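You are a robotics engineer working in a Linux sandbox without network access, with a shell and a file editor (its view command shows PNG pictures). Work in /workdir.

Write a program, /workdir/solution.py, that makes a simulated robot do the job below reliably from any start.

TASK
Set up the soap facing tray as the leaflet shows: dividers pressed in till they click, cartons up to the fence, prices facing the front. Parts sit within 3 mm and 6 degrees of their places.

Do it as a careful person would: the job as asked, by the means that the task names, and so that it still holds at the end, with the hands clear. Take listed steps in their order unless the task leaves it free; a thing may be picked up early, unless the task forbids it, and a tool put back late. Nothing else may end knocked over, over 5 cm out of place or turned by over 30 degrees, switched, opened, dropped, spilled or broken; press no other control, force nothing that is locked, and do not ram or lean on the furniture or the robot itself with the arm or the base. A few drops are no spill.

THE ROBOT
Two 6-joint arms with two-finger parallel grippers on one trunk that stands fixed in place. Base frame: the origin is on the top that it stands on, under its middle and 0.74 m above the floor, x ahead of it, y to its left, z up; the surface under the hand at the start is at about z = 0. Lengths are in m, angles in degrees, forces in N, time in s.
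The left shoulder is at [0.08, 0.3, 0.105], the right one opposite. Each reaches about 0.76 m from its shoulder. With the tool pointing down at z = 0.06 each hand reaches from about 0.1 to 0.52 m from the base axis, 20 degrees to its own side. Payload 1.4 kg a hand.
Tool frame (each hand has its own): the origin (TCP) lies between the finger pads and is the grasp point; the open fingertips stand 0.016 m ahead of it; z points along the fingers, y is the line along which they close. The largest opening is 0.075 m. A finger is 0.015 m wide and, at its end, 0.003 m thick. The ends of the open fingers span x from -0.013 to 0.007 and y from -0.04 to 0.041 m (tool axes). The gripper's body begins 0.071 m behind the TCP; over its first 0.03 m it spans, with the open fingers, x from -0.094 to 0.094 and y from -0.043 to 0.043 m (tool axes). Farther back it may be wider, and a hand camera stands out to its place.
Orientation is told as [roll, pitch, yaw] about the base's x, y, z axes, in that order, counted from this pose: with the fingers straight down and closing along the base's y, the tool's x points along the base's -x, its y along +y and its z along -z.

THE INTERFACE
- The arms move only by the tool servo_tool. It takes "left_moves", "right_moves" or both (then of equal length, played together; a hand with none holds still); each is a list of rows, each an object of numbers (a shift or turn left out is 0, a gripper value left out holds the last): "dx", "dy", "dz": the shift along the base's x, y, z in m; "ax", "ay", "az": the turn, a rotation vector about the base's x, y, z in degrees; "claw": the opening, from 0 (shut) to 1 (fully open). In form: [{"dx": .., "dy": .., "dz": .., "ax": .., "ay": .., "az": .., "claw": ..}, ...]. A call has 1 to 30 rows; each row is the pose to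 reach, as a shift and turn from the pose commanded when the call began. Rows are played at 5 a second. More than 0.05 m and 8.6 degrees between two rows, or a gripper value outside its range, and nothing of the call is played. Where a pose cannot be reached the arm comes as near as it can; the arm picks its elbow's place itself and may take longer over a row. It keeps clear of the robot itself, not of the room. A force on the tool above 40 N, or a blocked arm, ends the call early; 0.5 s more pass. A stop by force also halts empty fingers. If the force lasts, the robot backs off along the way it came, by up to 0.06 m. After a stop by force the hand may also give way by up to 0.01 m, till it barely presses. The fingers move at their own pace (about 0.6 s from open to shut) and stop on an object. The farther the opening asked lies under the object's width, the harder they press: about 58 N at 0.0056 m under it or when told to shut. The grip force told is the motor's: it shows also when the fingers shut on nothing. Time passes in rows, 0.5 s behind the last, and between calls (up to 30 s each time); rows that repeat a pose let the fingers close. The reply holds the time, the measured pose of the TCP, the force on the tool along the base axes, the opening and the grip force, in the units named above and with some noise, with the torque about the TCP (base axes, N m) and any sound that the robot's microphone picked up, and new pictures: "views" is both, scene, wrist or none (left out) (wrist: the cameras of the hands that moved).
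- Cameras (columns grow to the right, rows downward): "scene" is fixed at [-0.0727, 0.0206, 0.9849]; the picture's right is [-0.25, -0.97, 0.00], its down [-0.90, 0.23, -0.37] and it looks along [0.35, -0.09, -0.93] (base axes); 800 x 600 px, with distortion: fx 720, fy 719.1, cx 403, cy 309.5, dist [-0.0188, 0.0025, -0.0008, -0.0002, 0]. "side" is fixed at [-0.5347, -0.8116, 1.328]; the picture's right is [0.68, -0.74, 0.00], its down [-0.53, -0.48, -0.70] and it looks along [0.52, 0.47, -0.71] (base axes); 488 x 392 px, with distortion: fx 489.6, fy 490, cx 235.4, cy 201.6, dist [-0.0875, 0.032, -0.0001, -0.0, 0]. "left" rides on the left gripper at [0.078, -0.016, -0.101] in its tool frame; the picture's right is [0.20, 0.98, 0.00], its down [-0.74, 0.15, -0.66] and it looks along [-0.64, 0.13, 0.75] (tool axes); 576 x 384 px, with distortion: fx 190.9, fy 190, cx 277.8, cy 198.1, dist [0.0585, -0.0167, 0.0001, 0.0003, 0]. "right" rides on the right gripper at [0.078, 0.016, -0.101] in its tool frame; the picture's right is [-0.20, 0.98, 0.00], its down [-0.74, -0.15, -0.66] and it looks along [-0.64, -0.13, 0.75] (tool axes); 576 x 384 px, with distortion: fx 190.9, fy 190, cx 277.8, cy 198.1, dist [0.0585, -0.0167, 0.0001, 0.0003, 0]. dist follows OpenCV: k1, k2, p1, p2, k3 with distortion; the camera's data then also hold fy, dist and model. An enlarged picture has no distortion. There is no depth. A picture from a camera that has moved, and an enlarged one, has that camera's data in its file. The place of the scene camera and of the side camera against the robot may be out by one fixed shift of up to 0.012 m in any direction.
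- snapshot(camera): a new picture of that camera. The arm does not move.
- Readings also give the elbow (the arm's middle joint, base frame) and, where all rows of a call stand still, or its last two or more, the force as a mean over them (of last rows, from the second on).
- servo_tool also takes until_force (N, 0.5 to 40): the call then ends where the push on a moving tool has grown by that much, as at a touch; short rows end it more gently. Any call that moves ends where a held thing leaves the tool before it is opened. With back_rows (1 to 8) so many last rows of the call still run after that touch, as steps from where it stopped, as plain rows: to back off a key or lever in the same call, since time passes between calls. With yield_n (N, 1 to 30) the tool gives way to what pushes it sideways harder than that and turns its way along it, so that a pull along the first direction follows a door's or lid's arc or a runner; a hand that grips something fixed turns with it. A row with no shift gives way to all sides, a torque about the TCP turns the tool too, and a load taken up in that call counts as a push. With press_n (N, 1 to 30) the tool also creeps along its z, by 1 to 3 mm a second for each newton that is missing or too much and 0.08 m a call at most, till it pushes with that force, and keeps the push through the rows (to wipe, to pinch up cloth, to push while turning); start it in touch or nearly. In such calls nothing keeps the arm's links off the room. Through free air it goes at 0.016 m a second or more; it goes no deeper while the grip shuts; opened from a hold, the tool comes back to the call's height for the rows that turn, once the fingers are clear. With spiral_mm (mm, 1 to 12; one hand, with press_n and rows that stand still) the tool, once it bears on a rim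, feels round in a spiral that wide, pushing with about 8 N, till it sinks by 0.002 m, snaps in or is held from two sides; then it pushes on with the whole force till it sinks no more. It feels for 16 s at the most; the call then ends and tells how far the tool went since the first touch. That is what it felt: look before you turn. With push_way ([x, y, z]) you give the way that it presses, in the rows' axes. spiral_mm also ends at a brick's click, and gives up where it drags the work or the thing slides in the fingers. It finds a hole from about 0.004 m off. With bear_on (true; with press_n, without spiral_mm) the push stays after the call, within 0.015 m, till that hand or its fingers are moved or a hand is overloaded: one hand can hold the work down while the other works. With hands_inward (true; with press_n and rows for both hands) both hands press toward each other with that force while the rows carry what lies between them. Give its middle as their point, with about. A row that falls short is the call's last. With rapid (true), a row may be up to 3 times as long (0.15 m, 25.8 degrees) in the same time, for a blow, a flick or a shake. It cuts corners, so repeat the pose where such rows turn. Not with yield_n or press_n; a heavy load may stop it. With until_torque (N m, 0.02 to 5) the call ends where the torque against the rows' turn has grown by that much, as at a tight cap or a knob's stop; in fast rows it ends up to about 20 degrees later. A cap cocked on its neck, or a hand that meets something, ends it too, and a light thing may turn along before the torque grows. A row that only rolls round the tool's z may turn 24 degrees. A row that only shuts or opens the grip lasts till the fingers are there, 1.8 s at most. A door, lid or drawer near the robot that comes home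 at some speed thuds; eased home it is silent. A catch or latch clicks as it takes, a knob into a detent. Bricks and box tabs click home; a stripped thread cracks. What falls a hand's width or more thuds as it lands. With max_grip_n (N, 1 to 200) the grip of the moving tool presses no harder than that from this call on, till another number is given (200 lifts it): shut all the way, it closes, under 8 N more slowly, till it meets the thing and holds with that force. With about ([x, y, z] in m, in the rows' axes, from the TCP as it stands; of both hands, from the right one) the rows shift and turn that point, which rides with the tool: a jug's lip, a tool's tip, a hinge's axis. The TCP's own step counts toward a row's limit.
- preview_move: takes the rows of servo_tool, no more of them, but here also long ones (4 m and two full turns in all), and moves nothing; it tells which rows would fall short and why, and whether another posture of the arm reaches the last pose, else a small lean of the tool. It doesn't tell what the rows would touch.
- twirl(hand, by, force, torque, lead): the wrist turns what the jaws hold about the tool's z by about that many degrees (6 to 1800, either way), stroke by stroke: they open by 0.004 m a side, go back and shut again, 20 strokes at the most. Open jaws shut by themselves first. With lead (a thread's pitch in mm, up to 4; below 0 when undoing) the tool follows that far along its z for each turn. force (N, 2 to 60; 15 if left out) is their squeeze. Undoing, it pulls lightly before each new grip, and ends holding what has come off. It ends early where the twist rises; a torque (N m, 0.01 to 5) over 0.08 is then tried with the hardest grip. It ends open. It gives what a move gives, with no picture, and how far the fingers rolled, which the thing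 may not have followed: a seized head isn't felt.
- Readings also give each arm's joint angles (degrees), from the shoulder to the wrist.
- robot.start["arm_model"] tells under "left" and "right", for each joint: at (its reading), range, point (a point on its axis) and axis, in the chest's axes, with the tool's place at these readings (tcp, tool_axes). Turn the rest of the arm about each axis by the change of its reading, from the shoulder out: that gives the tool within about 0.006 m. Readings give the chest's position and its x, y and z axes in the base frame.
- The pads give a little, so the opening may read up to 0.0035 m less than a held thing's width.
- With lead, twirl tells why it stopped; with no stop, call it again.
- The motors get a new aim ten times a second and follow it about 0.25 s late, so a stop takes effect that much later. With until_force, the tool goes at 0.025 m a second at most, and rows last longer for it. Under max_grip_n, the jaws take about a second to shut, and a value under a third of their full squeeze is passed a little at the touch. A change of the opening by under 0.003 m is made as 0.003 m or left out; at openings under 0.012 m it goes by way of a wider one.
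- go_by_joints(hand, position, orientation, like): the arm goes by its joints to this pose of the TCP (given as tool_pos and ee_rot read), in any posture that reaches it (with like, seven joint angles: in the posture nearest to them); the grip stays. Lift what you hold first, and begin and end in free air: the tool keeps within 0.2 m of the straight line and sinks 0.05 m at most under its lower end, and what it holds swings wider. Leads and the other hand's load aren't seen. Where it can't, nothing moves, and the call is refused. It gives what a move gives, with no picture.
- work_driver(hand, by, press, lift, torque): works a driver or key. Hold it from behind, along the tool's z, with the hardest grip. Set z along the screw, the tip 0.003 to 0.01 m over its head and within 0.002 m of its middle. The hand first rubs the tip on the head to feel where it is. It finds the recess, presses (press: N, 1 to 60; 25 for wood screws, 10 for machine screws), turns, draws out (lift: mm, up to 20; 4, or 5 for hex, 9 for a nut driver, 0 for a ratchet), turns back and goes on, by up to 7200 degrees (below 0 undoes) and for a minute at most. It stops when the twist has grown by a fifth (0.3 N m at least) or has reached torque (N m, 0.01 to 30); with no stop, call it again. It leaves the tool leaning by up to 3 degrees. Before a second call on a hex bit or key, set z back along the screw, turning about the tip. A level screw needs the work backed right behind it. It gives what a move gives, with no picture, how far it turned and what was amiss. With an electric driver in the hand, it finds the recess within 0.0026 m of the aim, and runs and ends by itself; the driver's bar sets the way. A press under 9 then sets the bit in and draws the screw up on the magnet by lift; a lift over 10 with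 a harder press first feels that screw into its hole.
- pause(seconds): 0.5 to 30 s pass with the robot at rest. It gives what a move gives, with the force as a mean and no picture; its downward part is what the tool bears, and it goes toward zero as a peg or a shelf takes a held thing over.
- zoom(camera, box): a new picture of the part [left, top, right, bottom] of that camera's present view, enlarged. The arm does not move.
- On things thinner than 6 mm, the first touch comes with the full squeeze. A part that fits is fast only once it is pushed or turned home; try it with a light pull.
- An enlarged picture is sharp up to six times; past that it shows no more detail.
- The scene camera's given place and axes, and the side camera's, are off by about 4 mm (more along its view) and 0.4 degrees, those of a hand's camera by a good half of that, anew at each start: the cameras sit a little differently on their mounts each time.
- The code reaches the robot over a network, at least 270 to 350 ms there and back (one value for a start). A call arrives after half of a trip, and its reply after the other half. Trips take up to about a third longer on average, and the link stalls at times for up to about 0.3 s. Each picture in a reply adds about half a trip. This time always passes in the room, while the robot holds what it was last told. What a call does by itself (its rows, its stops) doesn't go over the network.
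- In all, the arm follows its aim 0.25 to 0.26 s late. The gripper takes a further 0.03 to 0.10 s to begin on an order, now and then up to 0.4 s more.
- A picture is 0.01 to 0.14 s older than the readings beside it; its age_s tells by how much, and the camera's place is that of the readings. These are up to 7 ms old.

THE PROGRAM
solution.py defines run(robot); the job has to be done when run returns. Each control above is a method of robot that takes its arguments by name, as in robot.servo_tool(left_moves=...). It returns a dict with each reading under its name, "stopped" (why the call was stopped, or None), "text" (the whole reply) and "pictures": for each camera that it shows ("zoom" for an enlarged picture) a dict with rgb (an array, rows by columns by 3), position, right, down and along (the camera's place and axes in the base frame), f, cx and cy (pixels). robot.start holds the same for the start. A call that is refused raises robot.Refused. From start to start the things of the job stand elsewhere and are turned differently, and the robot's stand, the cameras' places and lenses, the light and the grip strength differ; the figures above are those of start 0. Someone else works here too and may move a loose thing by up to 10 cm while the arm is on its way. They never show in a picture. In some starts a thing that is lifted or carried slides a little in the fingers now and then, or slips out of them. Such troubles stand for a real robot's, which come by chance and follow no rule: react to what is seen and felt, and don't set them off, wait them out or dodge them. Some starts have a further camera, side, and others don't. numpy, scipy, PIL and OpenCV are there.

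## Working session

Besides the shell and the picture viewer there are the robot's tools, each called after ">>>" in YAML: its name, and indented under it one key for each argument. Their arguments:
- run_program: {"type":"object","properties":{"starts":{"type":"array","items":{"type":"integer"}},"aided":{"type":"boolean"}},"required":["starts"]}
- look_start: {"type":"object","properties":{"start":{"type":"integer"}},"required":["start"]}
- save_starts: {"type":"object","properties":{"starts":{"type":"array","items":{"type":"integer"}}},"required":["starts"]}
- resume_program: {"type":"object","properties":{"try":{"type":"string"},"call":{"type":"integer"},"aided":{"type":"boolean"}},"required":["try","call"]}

Start 0 reads:
time_s: 0.0
left_tool_pos: [0.3921, 0.2951, 0.1135]
left_ee_rot: [-0.5, 2.0, 0.1]
left_contact_force: [-0.8, -0.3, -0.3]
left_torque: [-0.03, 0.02, -0.03]
left_gripper_width: 0.075
left_grip_force: 0.0
left_joint angles: [0.5, 25.2, 0.0, 76.6, 80.2, 89.5, 0.7]
left_elbow: [0.192, 0.2991, 0.3441]
right_tool_pos: [0.398, -0.2953, 0.1191]
right_ee_rot: [0.4, 1.6, -0.1]
right_contact_force: [-0.2, -0.6, -1.1]
right_torque: [0.01, -0.02, 0.03]
right_gripper_width: 0.075
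right_grip_force: 0.1
right_joint angles: [0.5, 26.3, 0.0, 73.7, 81.6, 89.5, 0.6]
right_elbow: [0.1969, -0.2992, 0.342]
chest position: [-0.0, -0.0001, 0.1051]
chest axes: [[1.0, 0.0, 0.0], [0.0, 1.0, 0.0], [0.0, 0.0, 1.0]]
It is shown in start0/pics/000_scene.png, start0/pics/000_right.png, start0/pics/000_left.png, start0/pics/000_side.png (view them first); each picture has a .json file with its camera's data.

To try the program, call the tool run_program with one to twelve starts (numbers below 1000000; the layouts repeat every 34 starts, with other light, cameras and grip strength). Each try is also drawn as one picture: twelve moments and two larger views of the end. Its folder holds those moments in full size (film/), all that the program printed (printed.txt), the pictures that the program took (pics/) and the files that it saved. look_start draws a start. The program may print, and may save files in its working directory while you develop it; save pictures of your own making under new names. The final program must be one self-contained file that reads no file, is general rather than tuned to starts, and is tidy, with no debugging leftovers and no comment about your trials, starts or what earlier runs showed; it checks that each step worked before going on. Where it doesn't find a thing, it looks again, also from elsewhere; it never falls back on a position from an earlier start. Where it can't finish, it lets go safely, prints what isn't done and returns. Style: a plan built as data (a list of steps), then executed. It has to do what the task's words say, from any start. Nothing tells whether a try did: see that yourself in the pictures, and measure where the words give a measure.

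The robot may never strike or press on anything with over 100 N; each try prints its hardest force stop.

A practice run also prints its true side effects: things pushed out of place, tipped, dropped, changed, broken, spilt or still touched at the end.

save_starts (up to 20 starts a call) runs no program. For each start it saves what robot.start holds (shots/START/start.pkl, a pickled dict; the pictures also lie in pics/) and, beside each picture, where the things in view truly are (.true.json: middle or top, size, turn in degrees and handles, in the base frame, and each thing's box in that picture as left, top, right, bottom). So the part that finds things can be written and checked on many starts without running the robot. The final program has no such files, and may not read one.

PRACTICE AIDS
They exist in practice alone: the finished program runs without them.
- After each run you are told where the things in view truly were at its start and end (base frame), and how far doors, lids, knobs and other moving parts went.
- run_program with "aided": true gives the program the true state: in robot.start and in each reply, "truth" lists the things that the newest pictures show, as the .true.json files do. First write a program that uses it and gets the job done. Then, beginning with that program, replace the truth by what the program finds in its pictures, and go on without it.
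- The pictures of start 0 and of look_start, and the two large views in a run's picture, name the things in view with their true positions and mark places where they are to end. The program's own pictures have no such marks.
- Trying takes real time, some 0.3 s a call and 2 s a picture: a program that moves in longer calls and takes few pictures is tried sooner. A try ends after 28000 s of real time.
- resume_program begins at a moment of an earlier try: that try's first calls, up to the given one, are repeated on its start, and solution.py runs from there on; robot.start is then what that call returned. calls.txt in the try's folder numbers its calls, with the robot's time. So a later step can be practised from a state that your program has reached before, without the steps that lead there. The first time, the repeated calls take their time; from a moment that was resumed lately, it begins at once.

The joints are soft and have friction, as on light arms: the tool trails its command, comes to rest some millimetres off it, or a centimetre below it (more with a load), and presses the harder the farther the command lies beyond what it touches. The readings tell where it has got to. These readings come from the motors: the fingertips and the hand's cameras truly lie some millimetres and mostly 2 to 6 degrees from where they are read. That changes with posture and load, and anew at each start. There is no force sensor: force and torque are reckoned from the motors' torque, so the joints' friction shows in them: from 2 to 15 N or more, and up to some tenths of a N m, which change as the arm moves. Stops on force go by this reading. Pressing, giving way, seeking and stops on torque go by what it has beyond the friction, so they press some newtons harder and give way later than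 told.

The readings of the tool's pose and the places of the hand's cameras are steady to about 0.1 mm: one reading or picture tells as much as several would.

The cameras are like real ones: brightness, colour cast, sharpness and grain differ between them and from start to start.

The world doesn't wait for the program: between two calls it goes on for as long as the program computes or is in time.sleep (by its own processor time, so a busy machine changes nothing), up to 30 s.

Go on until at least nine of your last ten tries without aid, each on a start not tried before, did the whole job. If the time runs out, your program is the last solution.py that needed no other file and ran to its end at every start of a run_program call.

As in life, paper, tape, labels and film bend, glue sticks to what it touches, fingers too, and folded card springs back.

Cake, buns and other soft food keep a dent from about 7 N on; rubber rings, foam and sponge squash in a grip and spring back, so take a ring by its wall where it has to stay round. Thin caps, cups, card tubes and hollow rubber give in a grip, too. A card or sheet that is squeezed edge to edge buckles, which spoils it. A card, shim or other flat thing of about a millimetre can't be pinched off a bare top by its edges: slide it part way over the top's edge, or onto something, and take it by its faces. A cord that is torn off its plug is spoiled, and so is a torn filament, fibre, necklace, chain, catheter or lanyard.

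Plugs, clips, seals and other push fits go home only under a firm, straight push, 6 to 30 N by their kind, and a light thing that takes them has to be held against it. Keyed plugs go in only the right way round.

```bash
cd /workdir; ls -laR . | head -50; cat start0/pics/*.json
```

```text
.:
total 16
drwxr-xr-x  4 agent agent 4096 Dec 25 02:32 .
drwxr-xr-x 22 root  root  4096 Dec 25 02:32 ..
drwxr-xr-x  2 agent agent 4096 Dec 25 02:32 pics
drwxr-xr-x  3 agent agent 4096 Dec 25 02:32 start0

./pics:
total 8
drwxr-xr-x 2 agent agent 4096 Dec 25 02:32 .
drwxr-xr-x 4 agent agent 4096 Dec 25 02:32 ..

./start0:
total 12
drwxr-xr-x 3 agent agent 4096 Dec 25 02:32 .
drwxr-xr-x 4 agent agent 4096 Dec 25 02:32 ..
drwxr-xr-x 2 agent agent 4096 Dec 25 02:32 pics

./start0/pics:
total 1644
drwxr-xr-x 2 agent agent   4096 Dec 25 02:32 .
drwxr-xr-x 3 agent agent   4096 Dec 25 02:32 ..
-rw-r--r-- 1 agent agent    271 Jan  1  1970 000_left.json
-rw-r--r-- 1 agent agent 344222 Jan  1  1970 000_left.png
-rw-r--r-- 1 agent agent    276 Jan  1  1970 000_right.json
-rw-r--r-- 1 agent agent 342896 Jan  1  1970 000_right.png
-rw-r--r-- 1 agent agent    277 Jan  1  1970 000_scene.json
-rw-r--r-- 1 agent agent 646174 Jan  1  1970 000_scene.png
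-rw-r--r-- 1 agent agent    274 Jan  1  1970 000_side.json
-rw-r--r-- 1 agent agent 319456 Jan  1  1970 000_side.png
{"position": [0.318, 0.2799, 0.2172], "right": [-0.2061, 0.9785, -0.0], "down": [0.7599, 0.1601, 0.63], "along": [0.6165, 0.1298, -0.7766], "f": 190.9, "cx": 277.8, "cy": 198.1, "fy": 190.0, "dist": [0.0585, -0.0167, 0.0001, 0.0003, 0], "model": "radial", "age_s": 0.136}{"position": [0.3232, -0.279, 0.2222], "right": [0.2037, 0.9791, 0.0029], "down": [0.7562, -0.1592, 0.6346], "along": [0.6217, -0.127, -0.7728], "f": 190.9, "cx": 277.8, "cy": 198.1, "fy": 190.0, "dist": [0.0585, -0.0167, 0.0001, 0.0003, 0], "model": "radial", "age_s": 0.127}{"position": [-0.0727, 0.0206, 0.9849], "right": [-0.2508, -0.968, 0.0], "down": [-0.9006, 0.2333, -0.3667], "along": [0.355, -0.092, -0.9303], "f": 720.0, "cx": 403.0, "cy": 309.5, "fy": 719.1, "dist": [-0.0188, 0.0025, -0.0008, -0.0002, 0], "model": "radial", "age_s": 0.108}{"position": [-0.5347, -0.8116, 1.328], "right": [0.6771, -0.7359, 0.0], "down": [-0.5256, -0.4836, -0.6999], "along": [0.5151, 0.4739, -0.7142], "f": 489.6, "cx": 235.4, "cy": 201.6, "fy": 490.0, "dist": [-0.0875, 0.032, -0.0001, -0.0, 0], "model": "radial", "age_s": 0.13}
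```

View /workdir/start0/pics/000_scene.png

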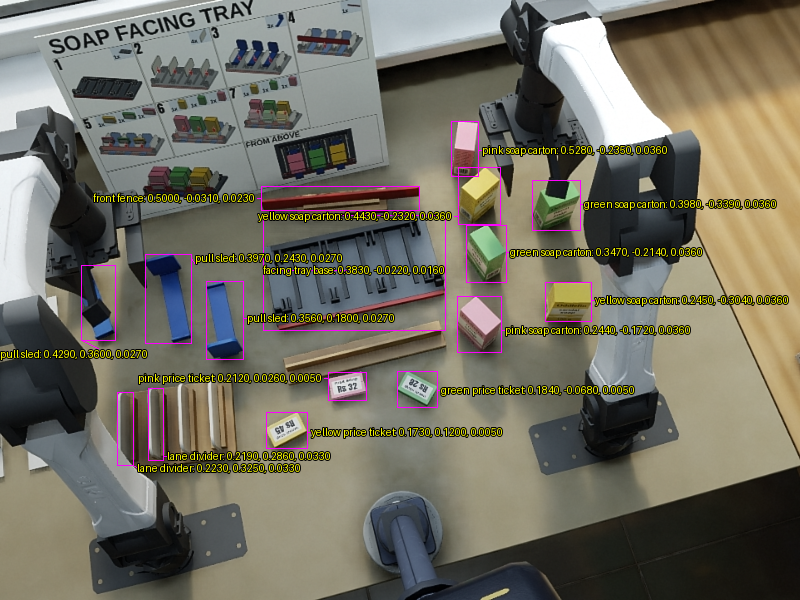

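View /workdir/start0/pics/000_right.png

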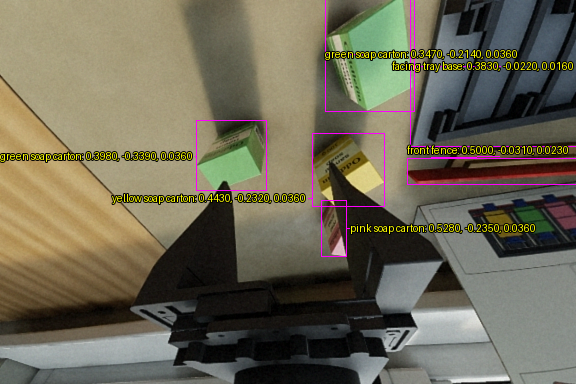

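View /workdir/start0/pics/000_left.png

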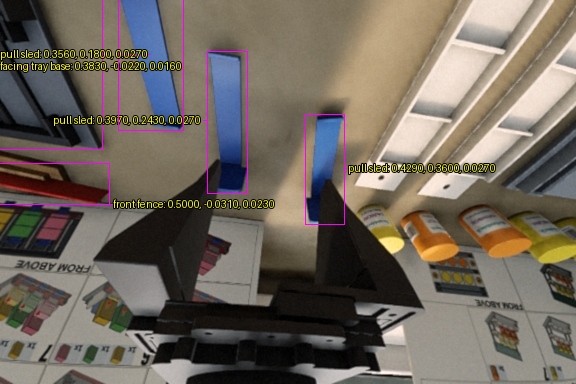

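View /workdir/start0/pics/000_side.png

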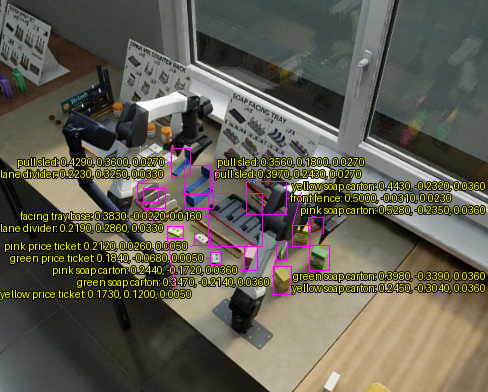

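>>> save_starts:
  starts: [0,1,2,3,4,5,6,7,8,9,10,11,12,13,14,15,16,17,18,19]

```text
shots/0: start.pkl, pics/000_scene.true.json, pics/000_right.true.json, pics/000_left.true.json, pics/000_side.true.json
shots/1: start.pkl, pics/000_scene.true.json, pics/000_right.true.json, pics/000_left.true.json, pics/000_side.true.json
shots/2: start.pkl, pics/000_scene.true.json, pics/000_right.true.json, pics/000_left.true.json, pics/000_side.true.json
shots/3: start.pkl, pics/000_scene.true.json, pics/000_right.true.json, pics/000_left.true.json, pics/000_side.true.json
shots/4: start.pkl, pics/000_scene.true.json, pics/000_right.true.json, pics/000_left.true.json, pics/000_side.true.json
shots/5: start.pkl, pics/000_scene.true.json, pics/000_right.true.json, pics/000_left.true.json, pics/000_side.true.json
shots/6: start.pkl, pics/000_scene.true.json, pics/000_right.true.json, pics/000_left.true.json, pics/000_side.true.json
shots/7: start.pkl, pics/000_scene.true.json, pics/000_right.true.json, pics/000_left.true.json, pics/000_side.true.json
shots/8: start.pkl, pics/000_scene.true.json, pics/000_right.true.json, pics/000_left.true.json, pics/000_side.true.json
shots/9: start.pkl, pics/000_scene.true.json, pics/000_right.true.json, pics/000_left.true.json, pics/000_side.true.json
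shots/10: start.pkl, pics/000_scene.true.json, pics/000_right.true.json, pics/000_left.true.json, pics/000_side.true.json
shots/11: start.pkl, pics/000_scene.true.json, pics/000_right.true.json, pics/000_left.true.json, pics/000_side.true.json
shots/12: start.pkl, pics/000_scene.true.json, pics/000_right.true.json, pics/000_left.true.json, pics/000_side.true.json
shots/13: start.pkl, pics/000_scene.true.json, pics/000_right.true.json, pics/000_left.true.json, pics/000_side.true.json
shots/14: start.pkl, pics/000_scene.true.json, pics/000_right.true.json, pics/000_left.true.json, pics/000_side.true.json
shots/15: start.pkl, pics/000_scene.true.json, pics/000_right.true.json, pics/000_left.true.json, pics/000_side.true.json
shots/16: start.pkl, pics/000_scene.true.json, pics/000_right.true.json, pics/000_left.true.json, pics/000_side.true.json
shots/17: start.pkl, pics/000_scene.true.json, pics/000_right.true.json, pics/000_left.true.json, pics/000_side.true.json
shots/18: start.pkl, pics/000_scene.true.json, pics/000_right.true.json, pics/000_left.true.json, pics/000_side.true.json
shots/19: start.pkl, pics/000_scene.true.json, pics/000_right.true.json, pics/000_left.true.json, pics/000_side.true.json
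```

```bash
cd /workdir; nproc; free -g; python3 -V; python3 -c "
import numpy, scipy, cv2, PIL; print(numpy.__version__, scipy.__version__, cv2.__version__, PIL.__version__)"; pip list 2>/dev/null | head -50; which gcc g++ clang
```

```text
2
               total        used        free      shared  buff/cache   available
Mem:               3           0           3           0           0           3
Swap:              0           0           0
Python 3.13.15
2.3.5 1.16.1 4.12.0 12.3.0which: no gcc in (/usr/local/sbin:/usr/local/bin:/usr/sbin:/usr/bin:/sbin:/bin)
which: no g++ in (/usr/local/sbin:/usr/local/bin:/usr/sbin:/usr/bin:/sbin:/bin)
which: no clang in (/usr/local/sbin:/usr/local/bin:/usr/sbin:/usr/bin:/sbin:/bin)
```

>>> save_starts:
  starts: [20,21,22,23,24,25,26,27,28,29,30,31,32,33]

```text
shots/20: start.pkl, pics/000_scene.true.json, pics/000_right.true.json, pics/000_left.true.json, pics/000_side.true.json
shots/21: start.pkl, pics/000_scene.true.json, pics/000_right.true.json, pics/000_left.true.json, pics/000_side.true.json
shots/22: start.pkl, pics/000_scene.true.json, pics/000_right.true.json, pics/000_left.true.json, pics/000_side.true.json
shots/23: start.pkl, pics/000_scene.true.json, pics/000_right.true.json, pics/000_left.true.json, pics/000_side.true.json
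shots/24: start.pkl, pics/000_scene.true.json, pics/000_right.true.json, pics/000_left.true.json, pics/000_side.true.json
shots/25: start.pkl, pics/000_scene.true.json, pics/000_right.true.json, pics/000_left.true.json, pics/000_side.true.json
shots/26: start.pkl, pics/000_scene.true.json, pics/000_right.true.json, pics/000_left.true.json, pics/000_side.true.json
shots/27: start.pkl, pics/000_scene.true.json, pics/000_right.true.json, pics/000_left.true.json, pics/000_side.true.json
shots/28: start.pkl, pics/000_scene.true.json, pics/000_right.true.json, pics/000_left.true.json, pics/000_side.true.json
shots/29: start.pkl, pics/000_scene.true.json, pics/000_right.true.json, pics/000_left.true.json, pics/000_side.true.json
shots/30: start.pkl, pics/000_scene.true.json, pics/000_right.true.json, pics/000_left.true.json, pics/000_side.true.json
shots/31: start.pkl, pics/000_scene.true.json, pics/000_right.true.json, pics/000_left.true.json, pics/000_side.true.json
shots/32: start.pkl, pics/000_scene.true.json, pics/000_right.true.json, pics/000_left.true.json, pics/000_side.true.json
shots/33: start.pkl, pics/000_scene.true.json, pics/000_right.true.json, pics/000_left.true.json, pics/000_side.true.json
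```

```bash
cd /workdir; cat shots/0/pics/000_scene.true.json; echo; python3 -c "
import pickle
s=pickle.load(open('shots/0/start.pkl','rb'))
for k,v in s.items():
    if k=='pictures':
        for c,p in v.items(): print(c,{a:(b if a!='rgb' else b.shape) for a,b in p.items()})
    else: print(k,':',v)
"
```

```text
{"time_s": 0.0, "things": [{"name": "facing tray base", "centre": [0.383, -0.022, 0.016], "size": [0.25, 0.135, 0.032], "yaw": -91.0, "tilt": 0, "foot_top_z": [0.0, 0.032], "box": [263, 215, 445, 330]}, {"name": "pull sled", "centre": [0.429, 0.36, 0.027], "size": [0.042, 0.114, 0.054], "yaw": -77.0, "tilt": 0, "foot_top_z": [0.0, 0.054], "box": [81, 265, 115, 340]}, {"name": "pull sled", "centre": [0.397, 0.243, 0.027], "size": [0.042, 0.114, 0.054], "yaw": -88.0, "tilt": 0, "foot_top_z": [0.0, 0.054], "box": [145, 254, 191, 343]}, {"name": "pull sled", "centre": [0.356, 0.18, 0.027], "size": [0.042, 0.114, 0.054], "yaw": 91.0, "tilt": 0, "foot_top_z": [0.0, 0.054], "box": [206, 281, 243, 359]}, {"name": "front fence", "centre": [0.5, -0.031, 0.023], "size": [0.24, 0.004, 0.025], "yaw": -99.0, "tilt": 0, "foot_top_z": [0.01, 0.035], "box": [261, 186, 419, 210]}, {"name": "pink price ticket", "centre": [0.212, 0.026, 0.005], "size": [0.048, 0.01, 0.031], "yaw": -92.0, "tilt": 90, "foot_top_z": [0.0, 0.01], "box": [328, 372, 366, 400]}, {"name": "pink soap carton", "centre": [0.244, -0.172, 0.036], "size": [0.05, 0.03, 0.072], "yaw": -153.0, "tilt": 0, "foot_top_z": [0.0, 0.072], "box": [457, 296, 501, 352]}, {"name": "pink soap carton", "centre": [0.528, -0.235, 0.036], "size": [0.05, 0.03, 0.072], "yaw": -23.0, "tilt": 0, "foot_top_z": [0.0, 0.072], "box": [451, 121, 478, 176]}, {"name": "green price ticket", "centre": [0.184, -0.068, 0.005], "size": [0.048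, 0.01, 0.031], "yaw": 47.0, "tilt": 90, "foot_top_z": [0.0, 0.01], "box": [397, 371, 437, 407]}, {"name": "green soap carton", "centre": [0.398, -0.339, 0.036], "size": [0.05, 0.03, 0.072], "yaw": -81.0, "tilt": 0, "foot_top_z": [0.0, 0.072], "box": [532, 180, 580, 230]}, {"name": "green soap carton", "centre": [0.347, -0.214, 0.036], "size": [0.05, 0.03, 0.072], "yaw": 16.0, "tilt": 0, "foot_top_z": [0.0, 0.072], "box": [466, 225, 506, 282]}, {"name": "yellow price ticket", "centre": [0.173, 0.12, 0.005], "size": [0.048, 0.01, 0.031], "yaw": 104.0, "tilt": 90, "foot_top_z": [0.0, 0.01], "box": [266, 412, 307, 448]}, {"name": "yellow soap carton", "centre": [0.245, -0.304, 0.036], "size": [0.05, 0.03, 0.072], "yaw": 74.0, "tilt": 0, "foot_top_z": [0.0, 0.072], "box": [545, 282, 591, 321]}, {"name": "yellow soap carton", "centre": [0.443, -0.232, 0.036], "size": [0.05, 0.03, 0.072], "yaw": -61.0, "tilt": 0, "foot_top_z": [0.0, 0.072], "box": [458, 167, 500, 224]}, {"name": "lane divider", "centre": [0.223, 0.325, 0.033], "size": [0.004, 0.092, 0.046], "yaw": -96.0, "tilt": 0, "foot_top_z": [0.01, 0.056], "box": [117, 392, 133, 465]}, {"name": "lane divider", "centre": [0.219, 0.286, 0.033], "size": [0.004, 0.092, 0.046], "yaw": -96.0, "tilt": 0, "foot_top_z": [0.01, 0.056], "box": [148, 388, 163, 460]}]}
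stopped : None
text : time_s: 0.0
left_tool_pos: [0.3921, 0.2951, 0.1135]
left_ee_rot: [-0.5, 2.0, 0.1]
left_contact_force: [-0.8, -0.3, -0.3]
left_torque: [-0.03, 0.02, -0.03]
left_gripper_width: 0.075
left_grip_force: 0.0
left_joint angles: [0.5, 25.2, 0.0, 76.6, 80.2, 89.5, 0.7]
left_elbow: [0.192, 0.2991, 0.3441]
right_tool_pos: [0.398, -0.2953, 0.1191]
right_ee_rot: [0.4, 1.6, -0.1]
right_contact_force: [-0.2, -0.6, -1.1]
right_torque: [0.01, -0.02, 0.03]
right_gripper_width: 0.075
right_grip_force: 0.1
right_joint angles: [0.5, 26.3, 0.0, 73.7, 81.6, 89.5, 0.6]
right_elbow: [0.1969, -0.2992, 0.342]
chest position: [-0.0, -0.0001, 0.1051]
chest axes: [[1.0, 0.0, 0.0], [0.0, 1.0, 0.0], [0.0, 0.0, 1.0]]
time_s : 0.0
left_tool_pos : [0.3921, 0.2951, 0.1135]
left_ee_rot : [-0.5, 2.0, 0.1]
left_contact_force : [-0.8, -0.3, -0.3]
left_torque : [-0.03, 0.02, -0.03]
left_gripper_width : 0.075
left_grip_force : 0.0
left_joint angles : [0.5, 25.2, 0.0, 76.6, 80.2, 89.5, 0.7]
left_elbow : [0.192, 0.2991, 0.3441]
right_tool_pos : [0.398, -0.2953, 0.1191]
right_ee_rot : [0.4, 1.6, -0.1]
right_contact_force : [-0.2, -0.6, -1.1]
right_torque : [0.01, -0.02, 0.03]
right_gripper_width : 0.075
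right_grip_force : 0.1
right_joint angles : [0.5, 26.3, 0.0, 73.7, 81.6, 89.5, 0.6]
right_elbow : [0.1969, -0.2992, 0.342]
chest position : [-0.0, -0.0001, 0.1051]
chest axes : [[1.0, 0.0, 0.0], [0.0, 1.0, 0.0], [0.0, 0.0, 1.0]]
scene {'position': array([-0.0727,  0.0206,  0.9849]), 'right': array([-0.2508, -0.968 ,  0.    ]), 'down': array([-0.9006,  0.2333, -0.3667]), 'along': array([ 0.355 , -0.092 , -0.9303]), 'f': 720.0, 'cx': 403.0, 'cy': 309.5, 'fy': 719.1, 'dist': array([-0.0188,  0.0025, -0.0008, -0.0002,  0.    ]), 'model': 'radial', 'age_s': 0.108, 'rgb': (600, 800, 3)}
right {'position': array([ 0.3232, -0.279 ,  0.2222]), 'right': array([0.2037, 0.9791, 0.0029]), 'down': array([ 0.7562, -0.1592,  0.6346]), 'along': array([ 0.6217, -0.127 , -0.7728]), 'f': 190.9, 'cx': 277.8, 'cy': 198.1, 'fy': 190.0, 'dist': array([ 0.0585, -0.0167,  0.0001,  0.0003,  0.    ]), 'model': 'radial', 'age_s': 0.127, 'rgb': (384, 576, 3)}
left {'position': array([0.318 , 0.2799, 0.2172]), 'right': array([-0.2061,  0.9785, -0.    ]), 'down': array([0.7599, 0.1601, 0.63  ]), 'along': array([ 0.6165,  0.1298, -0.7766]), 'f': 190.9, 'cx': 277.8, 'cy': 198.1, 'fy': 190.0, 'dist': array([ 0.0585, -0.0167,  0.0001,  0.0003,  0.    ]), 'model': 'radial', 'age_s': 0.136, 'rgb': (384, 576, 3)}
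side {'position': array([-0.5347, -0.8116,  1.328 ]), 'right': array([ 0.6771, -0.7359,  0.    ]), 'down': array([-0.5256, -0.4836, -0.6999]), 'along': array([ 0.5151,  0.4739, -0.7142]), 'f': 489.6, 'cx': 235.4, 'cy': 201.6, 'fy': 490.0, 'dist': array([-0.0875,  0.032 , -0.0001, -0.    ,  0.    ]), 'model': 'radial', 'age_s': 0.13, 'rgb': (392, 488, 3)}
arm_model : {'left': {'at': [0.51, 25.22, 0.0, 76.62, 80.18, 89.52, 0.66], 'range': [[-148.0, 173.0], [-88.0, 118.0], [0.0, 0.0], [2.0, 175.0], [-88.0, 88.0], [2.0, 178.0], [-118.0, 118.0]], 'point': [[0.06, 0.3, -0.0409], [0.08, 0.2998, 0.0], [0.08, 0.2998, 0.0], [0.1925, 0.2988, 0.2389], [0.4446, 0.2966, 0.2473], [0.4814, 0.2963, 0.172], [0.4407, 0.2963, 0.1381]], 'axis': [[0.0, 0.0, -1.0], [0.0089, 1.0, 0.0], [0.0, 0.0, 0.0], [0.0089, 1.0, 0.0], [0.0089, 1.0, 0.0], [0.9993, -0.0089, -0.0352], [0.0353, 0.0081, 0.9993]], 'slides': [False, False, False, False, False, False, False], 'tcp': [0.3921, 0.2951, 0.0087], 'tool_axes': [[-0.9994, -0.0026, 0.0353], [-0.0029, 1.0, -0.008], [-0.0353, -0.0081, -0.9993]]}, 'right': {'at': [0.5, 26.32, 0.0, 73.71, 81.61, 89.54, 0.56], 'range': [[-148.0, 173.0], [-88.0, 118.0], [0.0, 0.0], [2.0, 175.0], [-88.0, 88.0], [2.0, 178.0], [-118.0, 118.0]], 'point': [[0.06, -0.3, -0.0409], [0.08, -0.2998, 0.0], [0.08, -0.2998, 0.0], [0.197, -0.2988, 0.2367], [0.4487, -0.2966, 0.2531], [0.4861, -0.2963, 0.178], [0.4456, -0.2964, 0.1438]], 'axis': [[0.0, 0.0, 1.0], [-0.0087, 1.0, 0.0], [0.0, 0.0, 0.0], [-0.0087, 1.0, 0.0], [-0.0087, 1.0, 0.0], [-0.9996, -0.0087, 0.0286], [-0.0286, 0.0077, -0.9996]], 'slides': [False, False, False, False, False, False, False], 'tcp': [0.3979, -0.2953, 0.0142], 'tool_axes': [[-0.9996, 0.0011, 0.0287], [0.0013, 1.0, 0.0077], [-0.0286, 0.0077, -0.9996]]}}
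```

```bash
cd /workdir; mkdir -p dev v; cat > dev/mont.py <<'E'
import sys, cv2, numpy as np
def mont(files, out, cols, scale=1.0):
    ims=[cv2.imread(f) if isinstance(f,str) else f for f in files]
    ims=[cv2.resize(i,None,fx=scale,fy=scale,interpolation=cv2.INTER_AREA if scale<1 else cv2.INTER_CUBIC) for i in ims]
    h=max(i.shape[0] for i in ims); w=max(i.shape[1] for i in ims)
    rows=(len(ims)+cols-1)//cols
    M=np.zeros((rows*h,cols*w,3),np.uint8)
    for k,i in enumerate(ims):
        r,c=divmod(k,cols); M[r*h:r*h+i.shape[0],c*w:c*w+i.shape[1]]=i
    cv2.imwrite(out,M)
if __name__=='__main__':
    mont(sys.argv[4:],sys.argv[1],int(sys.argv[2]),float(sys.argv[3]))
E
python3 dev/mont.py v/a.png 2 1 shots/{1,2,3,4}/pics/000_scene.png;python3 dev/mont.py v/b.png 2 1 shots/{5,6,7,8}/pics/000_scene.png
cat > solution.py <<'E'
import cv2, numpy as np
def run(robot):
    for i,box in enumerate([[30,0,400,230],[40,20,220,130],[200,0,380,110],[60,90,240,220],[220,70,400,200],[255,180,455,380],[255,230,385,330],[330,205,460,305],[100,370,250,480],[130,240,260,370],[260,360,450,460],[440,110,600,260],[440,220,600,360]]):
        r=robot.zoom(camera='scene',box=box)
        p=r['pictures']['zoom']
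        print({a:(b if a!='rgb' else b.shape) for a,b in p.items()})
        print(r['text'])
E
```

```text
(no output)
```

>>> run_program:
  starts: [0]

```text
start 0: the program ran to its end; ended at 6 s after 13 calls; force stops 0; side effects: none; picture: runs/003_start0/film.png
truly, at the start (base frame, m): facing tray base middle [0.383, -0.022, 0.016], turned -91.0 degrees; pull sled middle [0.429, 0.36, 0.027], turned -77.0 degrees; pull sled middle [0.397, 0.243, 0.027], turned -88.0 degrees; pull sled middle [0.356, 0.18, 0.027], turned 91.0 degrees; front fence middle [0.5, -0.031, 0.023], turned -99.0 degrees; pink price ticket middle [0.212, 0.026, 0.005], turned -92.0 degrees; pink soap carton middle [0.244, -0.172, 0.036], turned -153.0 degrees; pink soap carton middle [0.528, -0.235, 0.036], turned -23.0 degrees; green price ticket middle [0.184, -0.068, 0.005], turned 47.0 degrees; green soap carton middle [0.398, -0.339, 0.036], turned -81.0 degrees; green soap carton middle [0.347, -0.214, 0.036], turned 16.0 degrees; yellow price ticket middle [0.173, 0.12, 0.005], turned 104.0 degrees; yellow soap carton middle [0.245, -0.304, 0.036], turned 74.0 degrees; yellow soap carton middle [0.443, -0.232, 0.036], turned -61.0 degrees; lane divider middle [0.223, 0.325, 0.033], turned -96.0 degrees; lane divider middle [0.219, 0.286, 0.033], turned -96.0 degrees
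truly, at the end (base frame, m): facing tray base middle [0.383, -0.022, 0.016], turned -91.0 degrees; pull sled middle [0.429, 0.36, 0.027], turned -77.0 degrees; pull sled middle [0.397, 0.243, 0.027], turned -88.0 degrees; pull sled middle [0.356, 0.18, 0.027], turned 91.0 degrees; front fence middle [0.5, -0.031, 0.023], turned -99.0 degrees; pink price ticket middle [0.212, 0.026, 0.005], turned -92.0 degrees; pink soap carton middle [0.244, -0.172, 0.036], turned -153.0 degrees; pink soap carton middle [0.528, -0.235, 0.036], turned -23.0 degrees; green price ticket middle [0.184, -0.068, 0.005], turned 47.0 degrees; green soap carton middle [0.398, -0.339, 0.036], turned -81.0 degrees; green soap carton middle [0.347, -0.214, 0.036], turned 16.0 degrees; yellow price ticket middle [0.173, 0.12, 0.005], turned 104.0 degrees; yellow soap carton middle [0.245, -0.304, 0.036], turned 74.0 degrees; yellow soap carton middle [0.443, -0.232, 0.036], turned -61.0 degrees; lane divider middle [0.223, 0.325, 0.033], turned -96.0 degrees; lane divider middle [0.219, 0.286, 0.033], turned -96.0 degrees
)}
4.43 times; it has an f, cx and cy of its own
{'position': array([-0.0727,  0.0206,  0.9849]), 'right': array([-0.2508, -0.968 ,  0.    ]), 'down': array([-0.9006,  0.2333, -0.3667]), 'along': array([ 0.355 , -0.092 , -0.9303]), 'f': 2161.2, 'cx': 544.1, 'cy': 389.3, 'age_s': 0.12, 'rgb': (602, 800, 3)}
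3.00 times; it has an f, cx and cy of its own
{'position': array([-0.0727,  0.0206,  0.9849]), 'right': array([-0.2508, -0.968 ,  0.    ]), 'down': array([-0.9006,  0.2333, -0.3667]), 'along': array([ 0.355 , -0.092 , -0.9303]), 'f': 4322.4, 'cx': 898.4, 'cy': 477.9, 'age_s': 0.115, 'rgb': (602, 800, 3)}
6.00 times; it has an f, cx and cy of its own
{'position': array([-0.0727,  0.0206,  0.9849]), 'right': array([-0.2508, -0.968 ,  0.    ]), 'down': array([-0.9006,  0.2333, -0.3667]), 'along': array([ 0.355 , -0.092 , -0.9303]), 'f': 4326.0, 'cx': 448.0, 'cy': 628.5, 'age_s': 0.119, 'rgb': (602, 800, 3)}
6.01 times; it has an f, cx and cy of its own
{'position': array([-0.0727,  0.0206,  0.9849]), 'right': array([-0.2508, -0.968 ,  0.    ]), 'down': array([-0.9006,  0.2333, -0.3667]), 'along': array([ 0.355 , -0.092 , -0.9303]), 'f': 3810.8, 'cx': 1610.5, 'cy': -314.2, 'age_s': 0.12, 'rgb': (602, 800, 3)}
5.29 times; it has an f, cx and cy of its own
{'position': array([-0.0727,  0.0206,  0.9849]), 'right': array([-0.2508, -0.968 ,  0.    ]), 'down': array([-0.9006,  0.2333, -0.3667]), 'along': array([ 0.355 , -0.092 , -0.9303]), 'f': 3317.7, 'cx': 1360.1, 'cy': 321.1, 'age_s': 0.108, 'rgb': (602, 800, 3)}
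4.61 times; it has an f, cx and cy of its own
{'position': array([-0.0727,  0.0206,  0.9849]), 'right': array([-0.2508, -0.968 ,  0.    ]), 'down': array([-0.9006,  0.2333, -0.3667]), 'along': array([ 0.355 , -0.092 , -0.9303]), 'f': 3026.2, 'cx': 601.9, 'cy': -123.0, 'age_s': 0.135, 'rgb': (602, 800, 3)}
4.20 times; it has an f, cx and cy of its own
{'position': array([-0.0727,  0.0206,  0.9849]), 'right': array([-0.2508, -0.968 ,  0.    ]), 'down': array([-0.9006,  0.2333, -0.3667]), 'along': array([ 0.355 , -0.092 , -0.9303]), 'f': 2875.2, 'cx': -68.3, 'cy': 799.3, 'age_s': 0.129, 'rgb': (602, 800, 3)}
3.99 times; it has an f, cx and cy of its own
{'position': array([-0.0727,  0.0206,  0.9849]), 'right': array([-0.2508, -0.968 ,  0.    ]), 'down': array([-0.9006,  0.2333, -0.3667]), 'along': array([ 0.355 , -0.092 , -0.9303]), 'f': 3085.2, 'cx': -102.2, 'cy': 384.3, 'age_s': 0.117, 'rgb': (602, 800, 3)}
4.29 times; it has an f, cx and cy of its own
```

View /workdir/v/a.png

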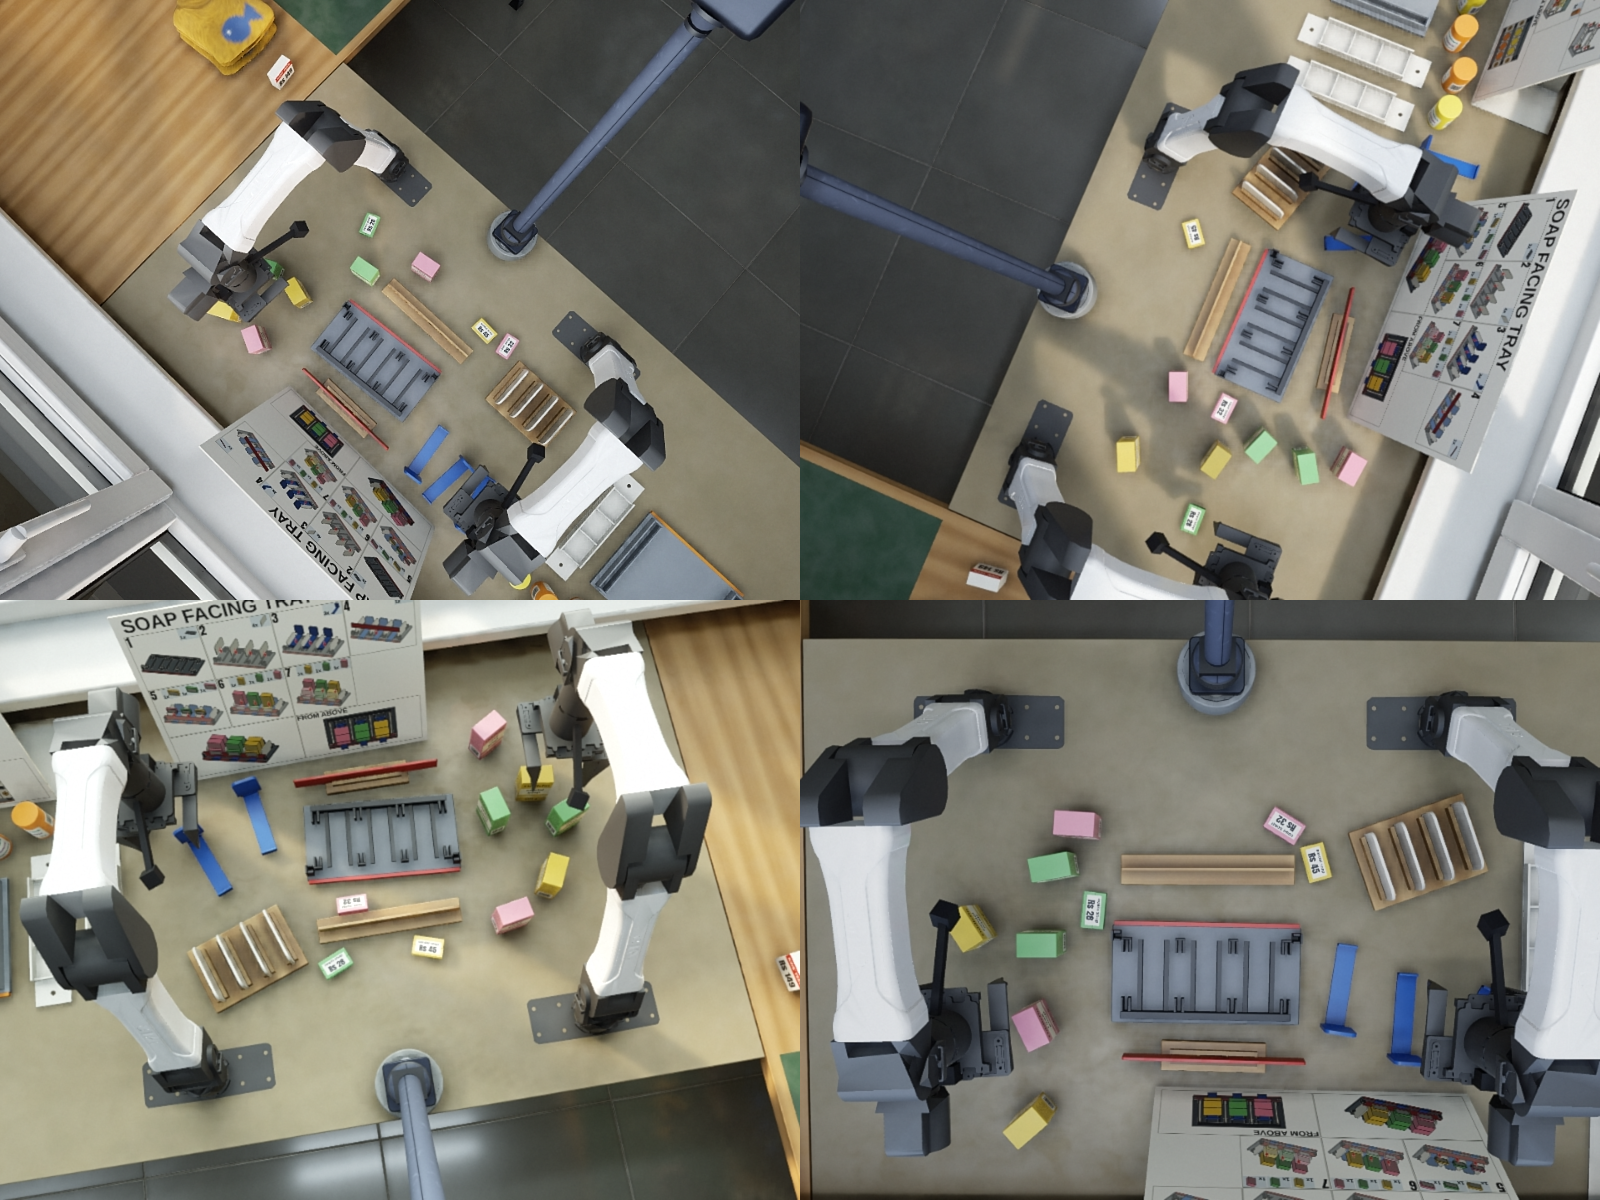

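```bash
cd /workdir; ls runs/003_start0 runs/003_start0/pics runs/003_start0/film; cat runs/003_start0/calls.txt
```

```text
runs/003_start0:
calls.txt
film
film.png
pics
printed.txt
solution.py

runs/003_start0/film:
00_0s.png
01_0s.png
02_0s.png
03_5s.png
04_5s.png
05_5s.png
06_5s.png
07_5s.png
08_5s.png
09_6s.png
10_6s.png
11_6s.png

runs/003_start0/pics:
000_left.json
000_left.png
000_right.json
000_right.png
000_scene.json
000_scene.png
000_side.json
000_side.png
001_zoom.json
001_zoom.png
002_zoom.json
002_zoom.png
003_zoom.json
003_zoom.png
004_zoom.json
004_zoom.png
005_zoom.json
005_zoom.png
006_zoom.json
006_zoom.png
007_zoom.json
007_zoom.png
008_zoom.json
008_zoom.png
009_zoom.json
009_zoom.png
010_zoom.json
010_zoom.png
011_zoom.json
011_zoom.png
013_zoom.json
013_zoom.png
014_zoom.json
014_zoom.png
1 0.2 s zoom
2 0.7 s zoom
3 1.2 s zoom
4 1.7 s zoom
5 2.2 s zoom
6 2.7 s zoom
7 3.2 s zoom
8 3.7 s zoom
9 4.2 s zoom
10 4.7 s zoom
11 5.2 s zoom
12 5.6 s zoom
13 6.1 s zoom
```

View /workdir/runs/003_start0/film.png

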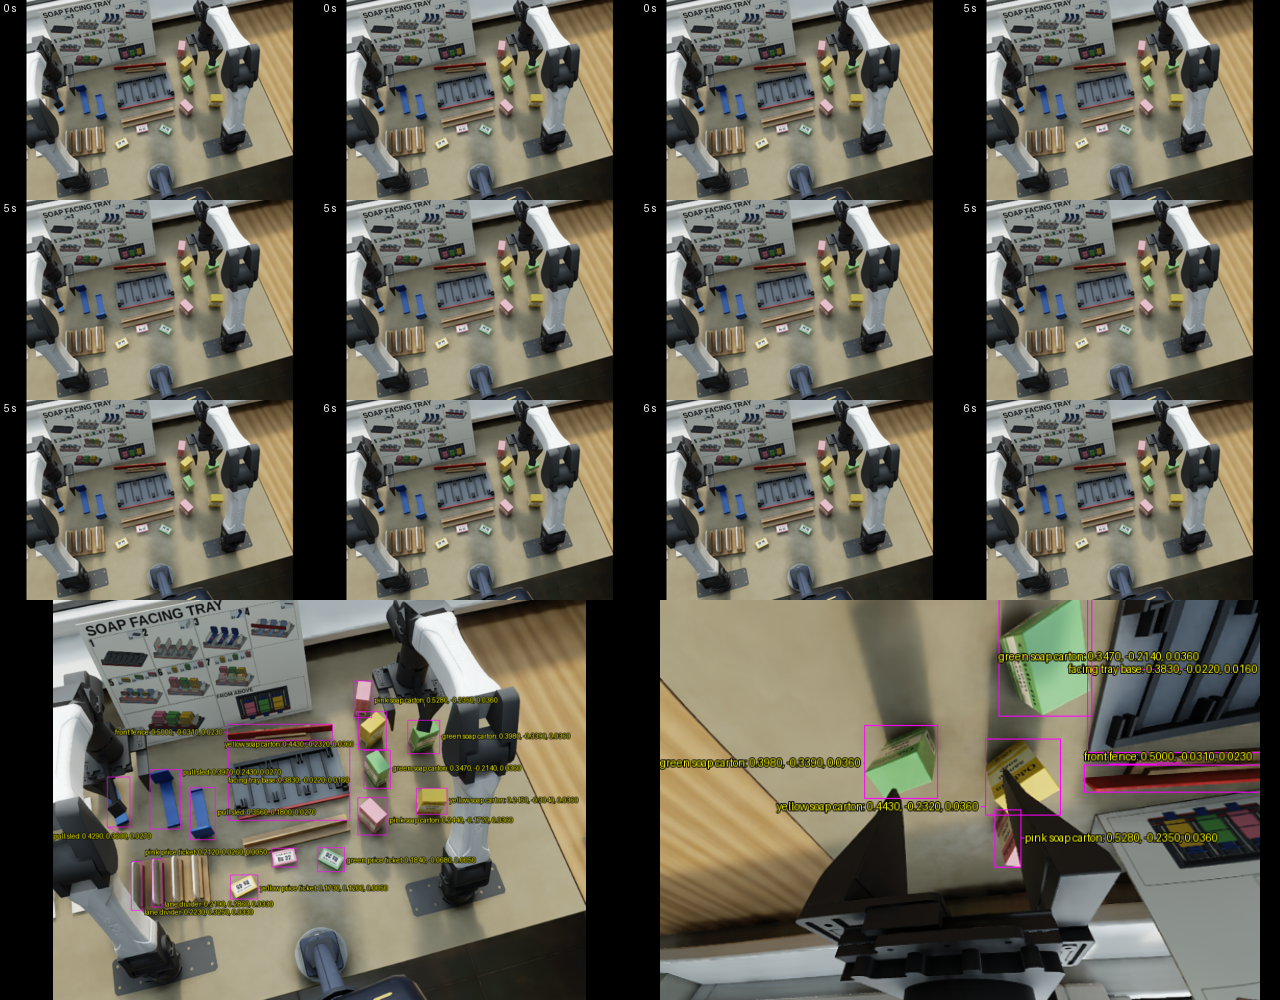

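```bash
cd /workdir; P=runs/003_start0/pics; python3 dev/mont.py v/a.png 2 1 $P/00{2,3,4,5}_zoom.png; python3 dev/mont.py v/b.png 2 1 $P/00{6,7,8,9}_zoom.png;  python3 dev/mont.py v/c.png 2 1 $P/01{0,1,3,4}_zoom.png
```

```text
(no output)
```

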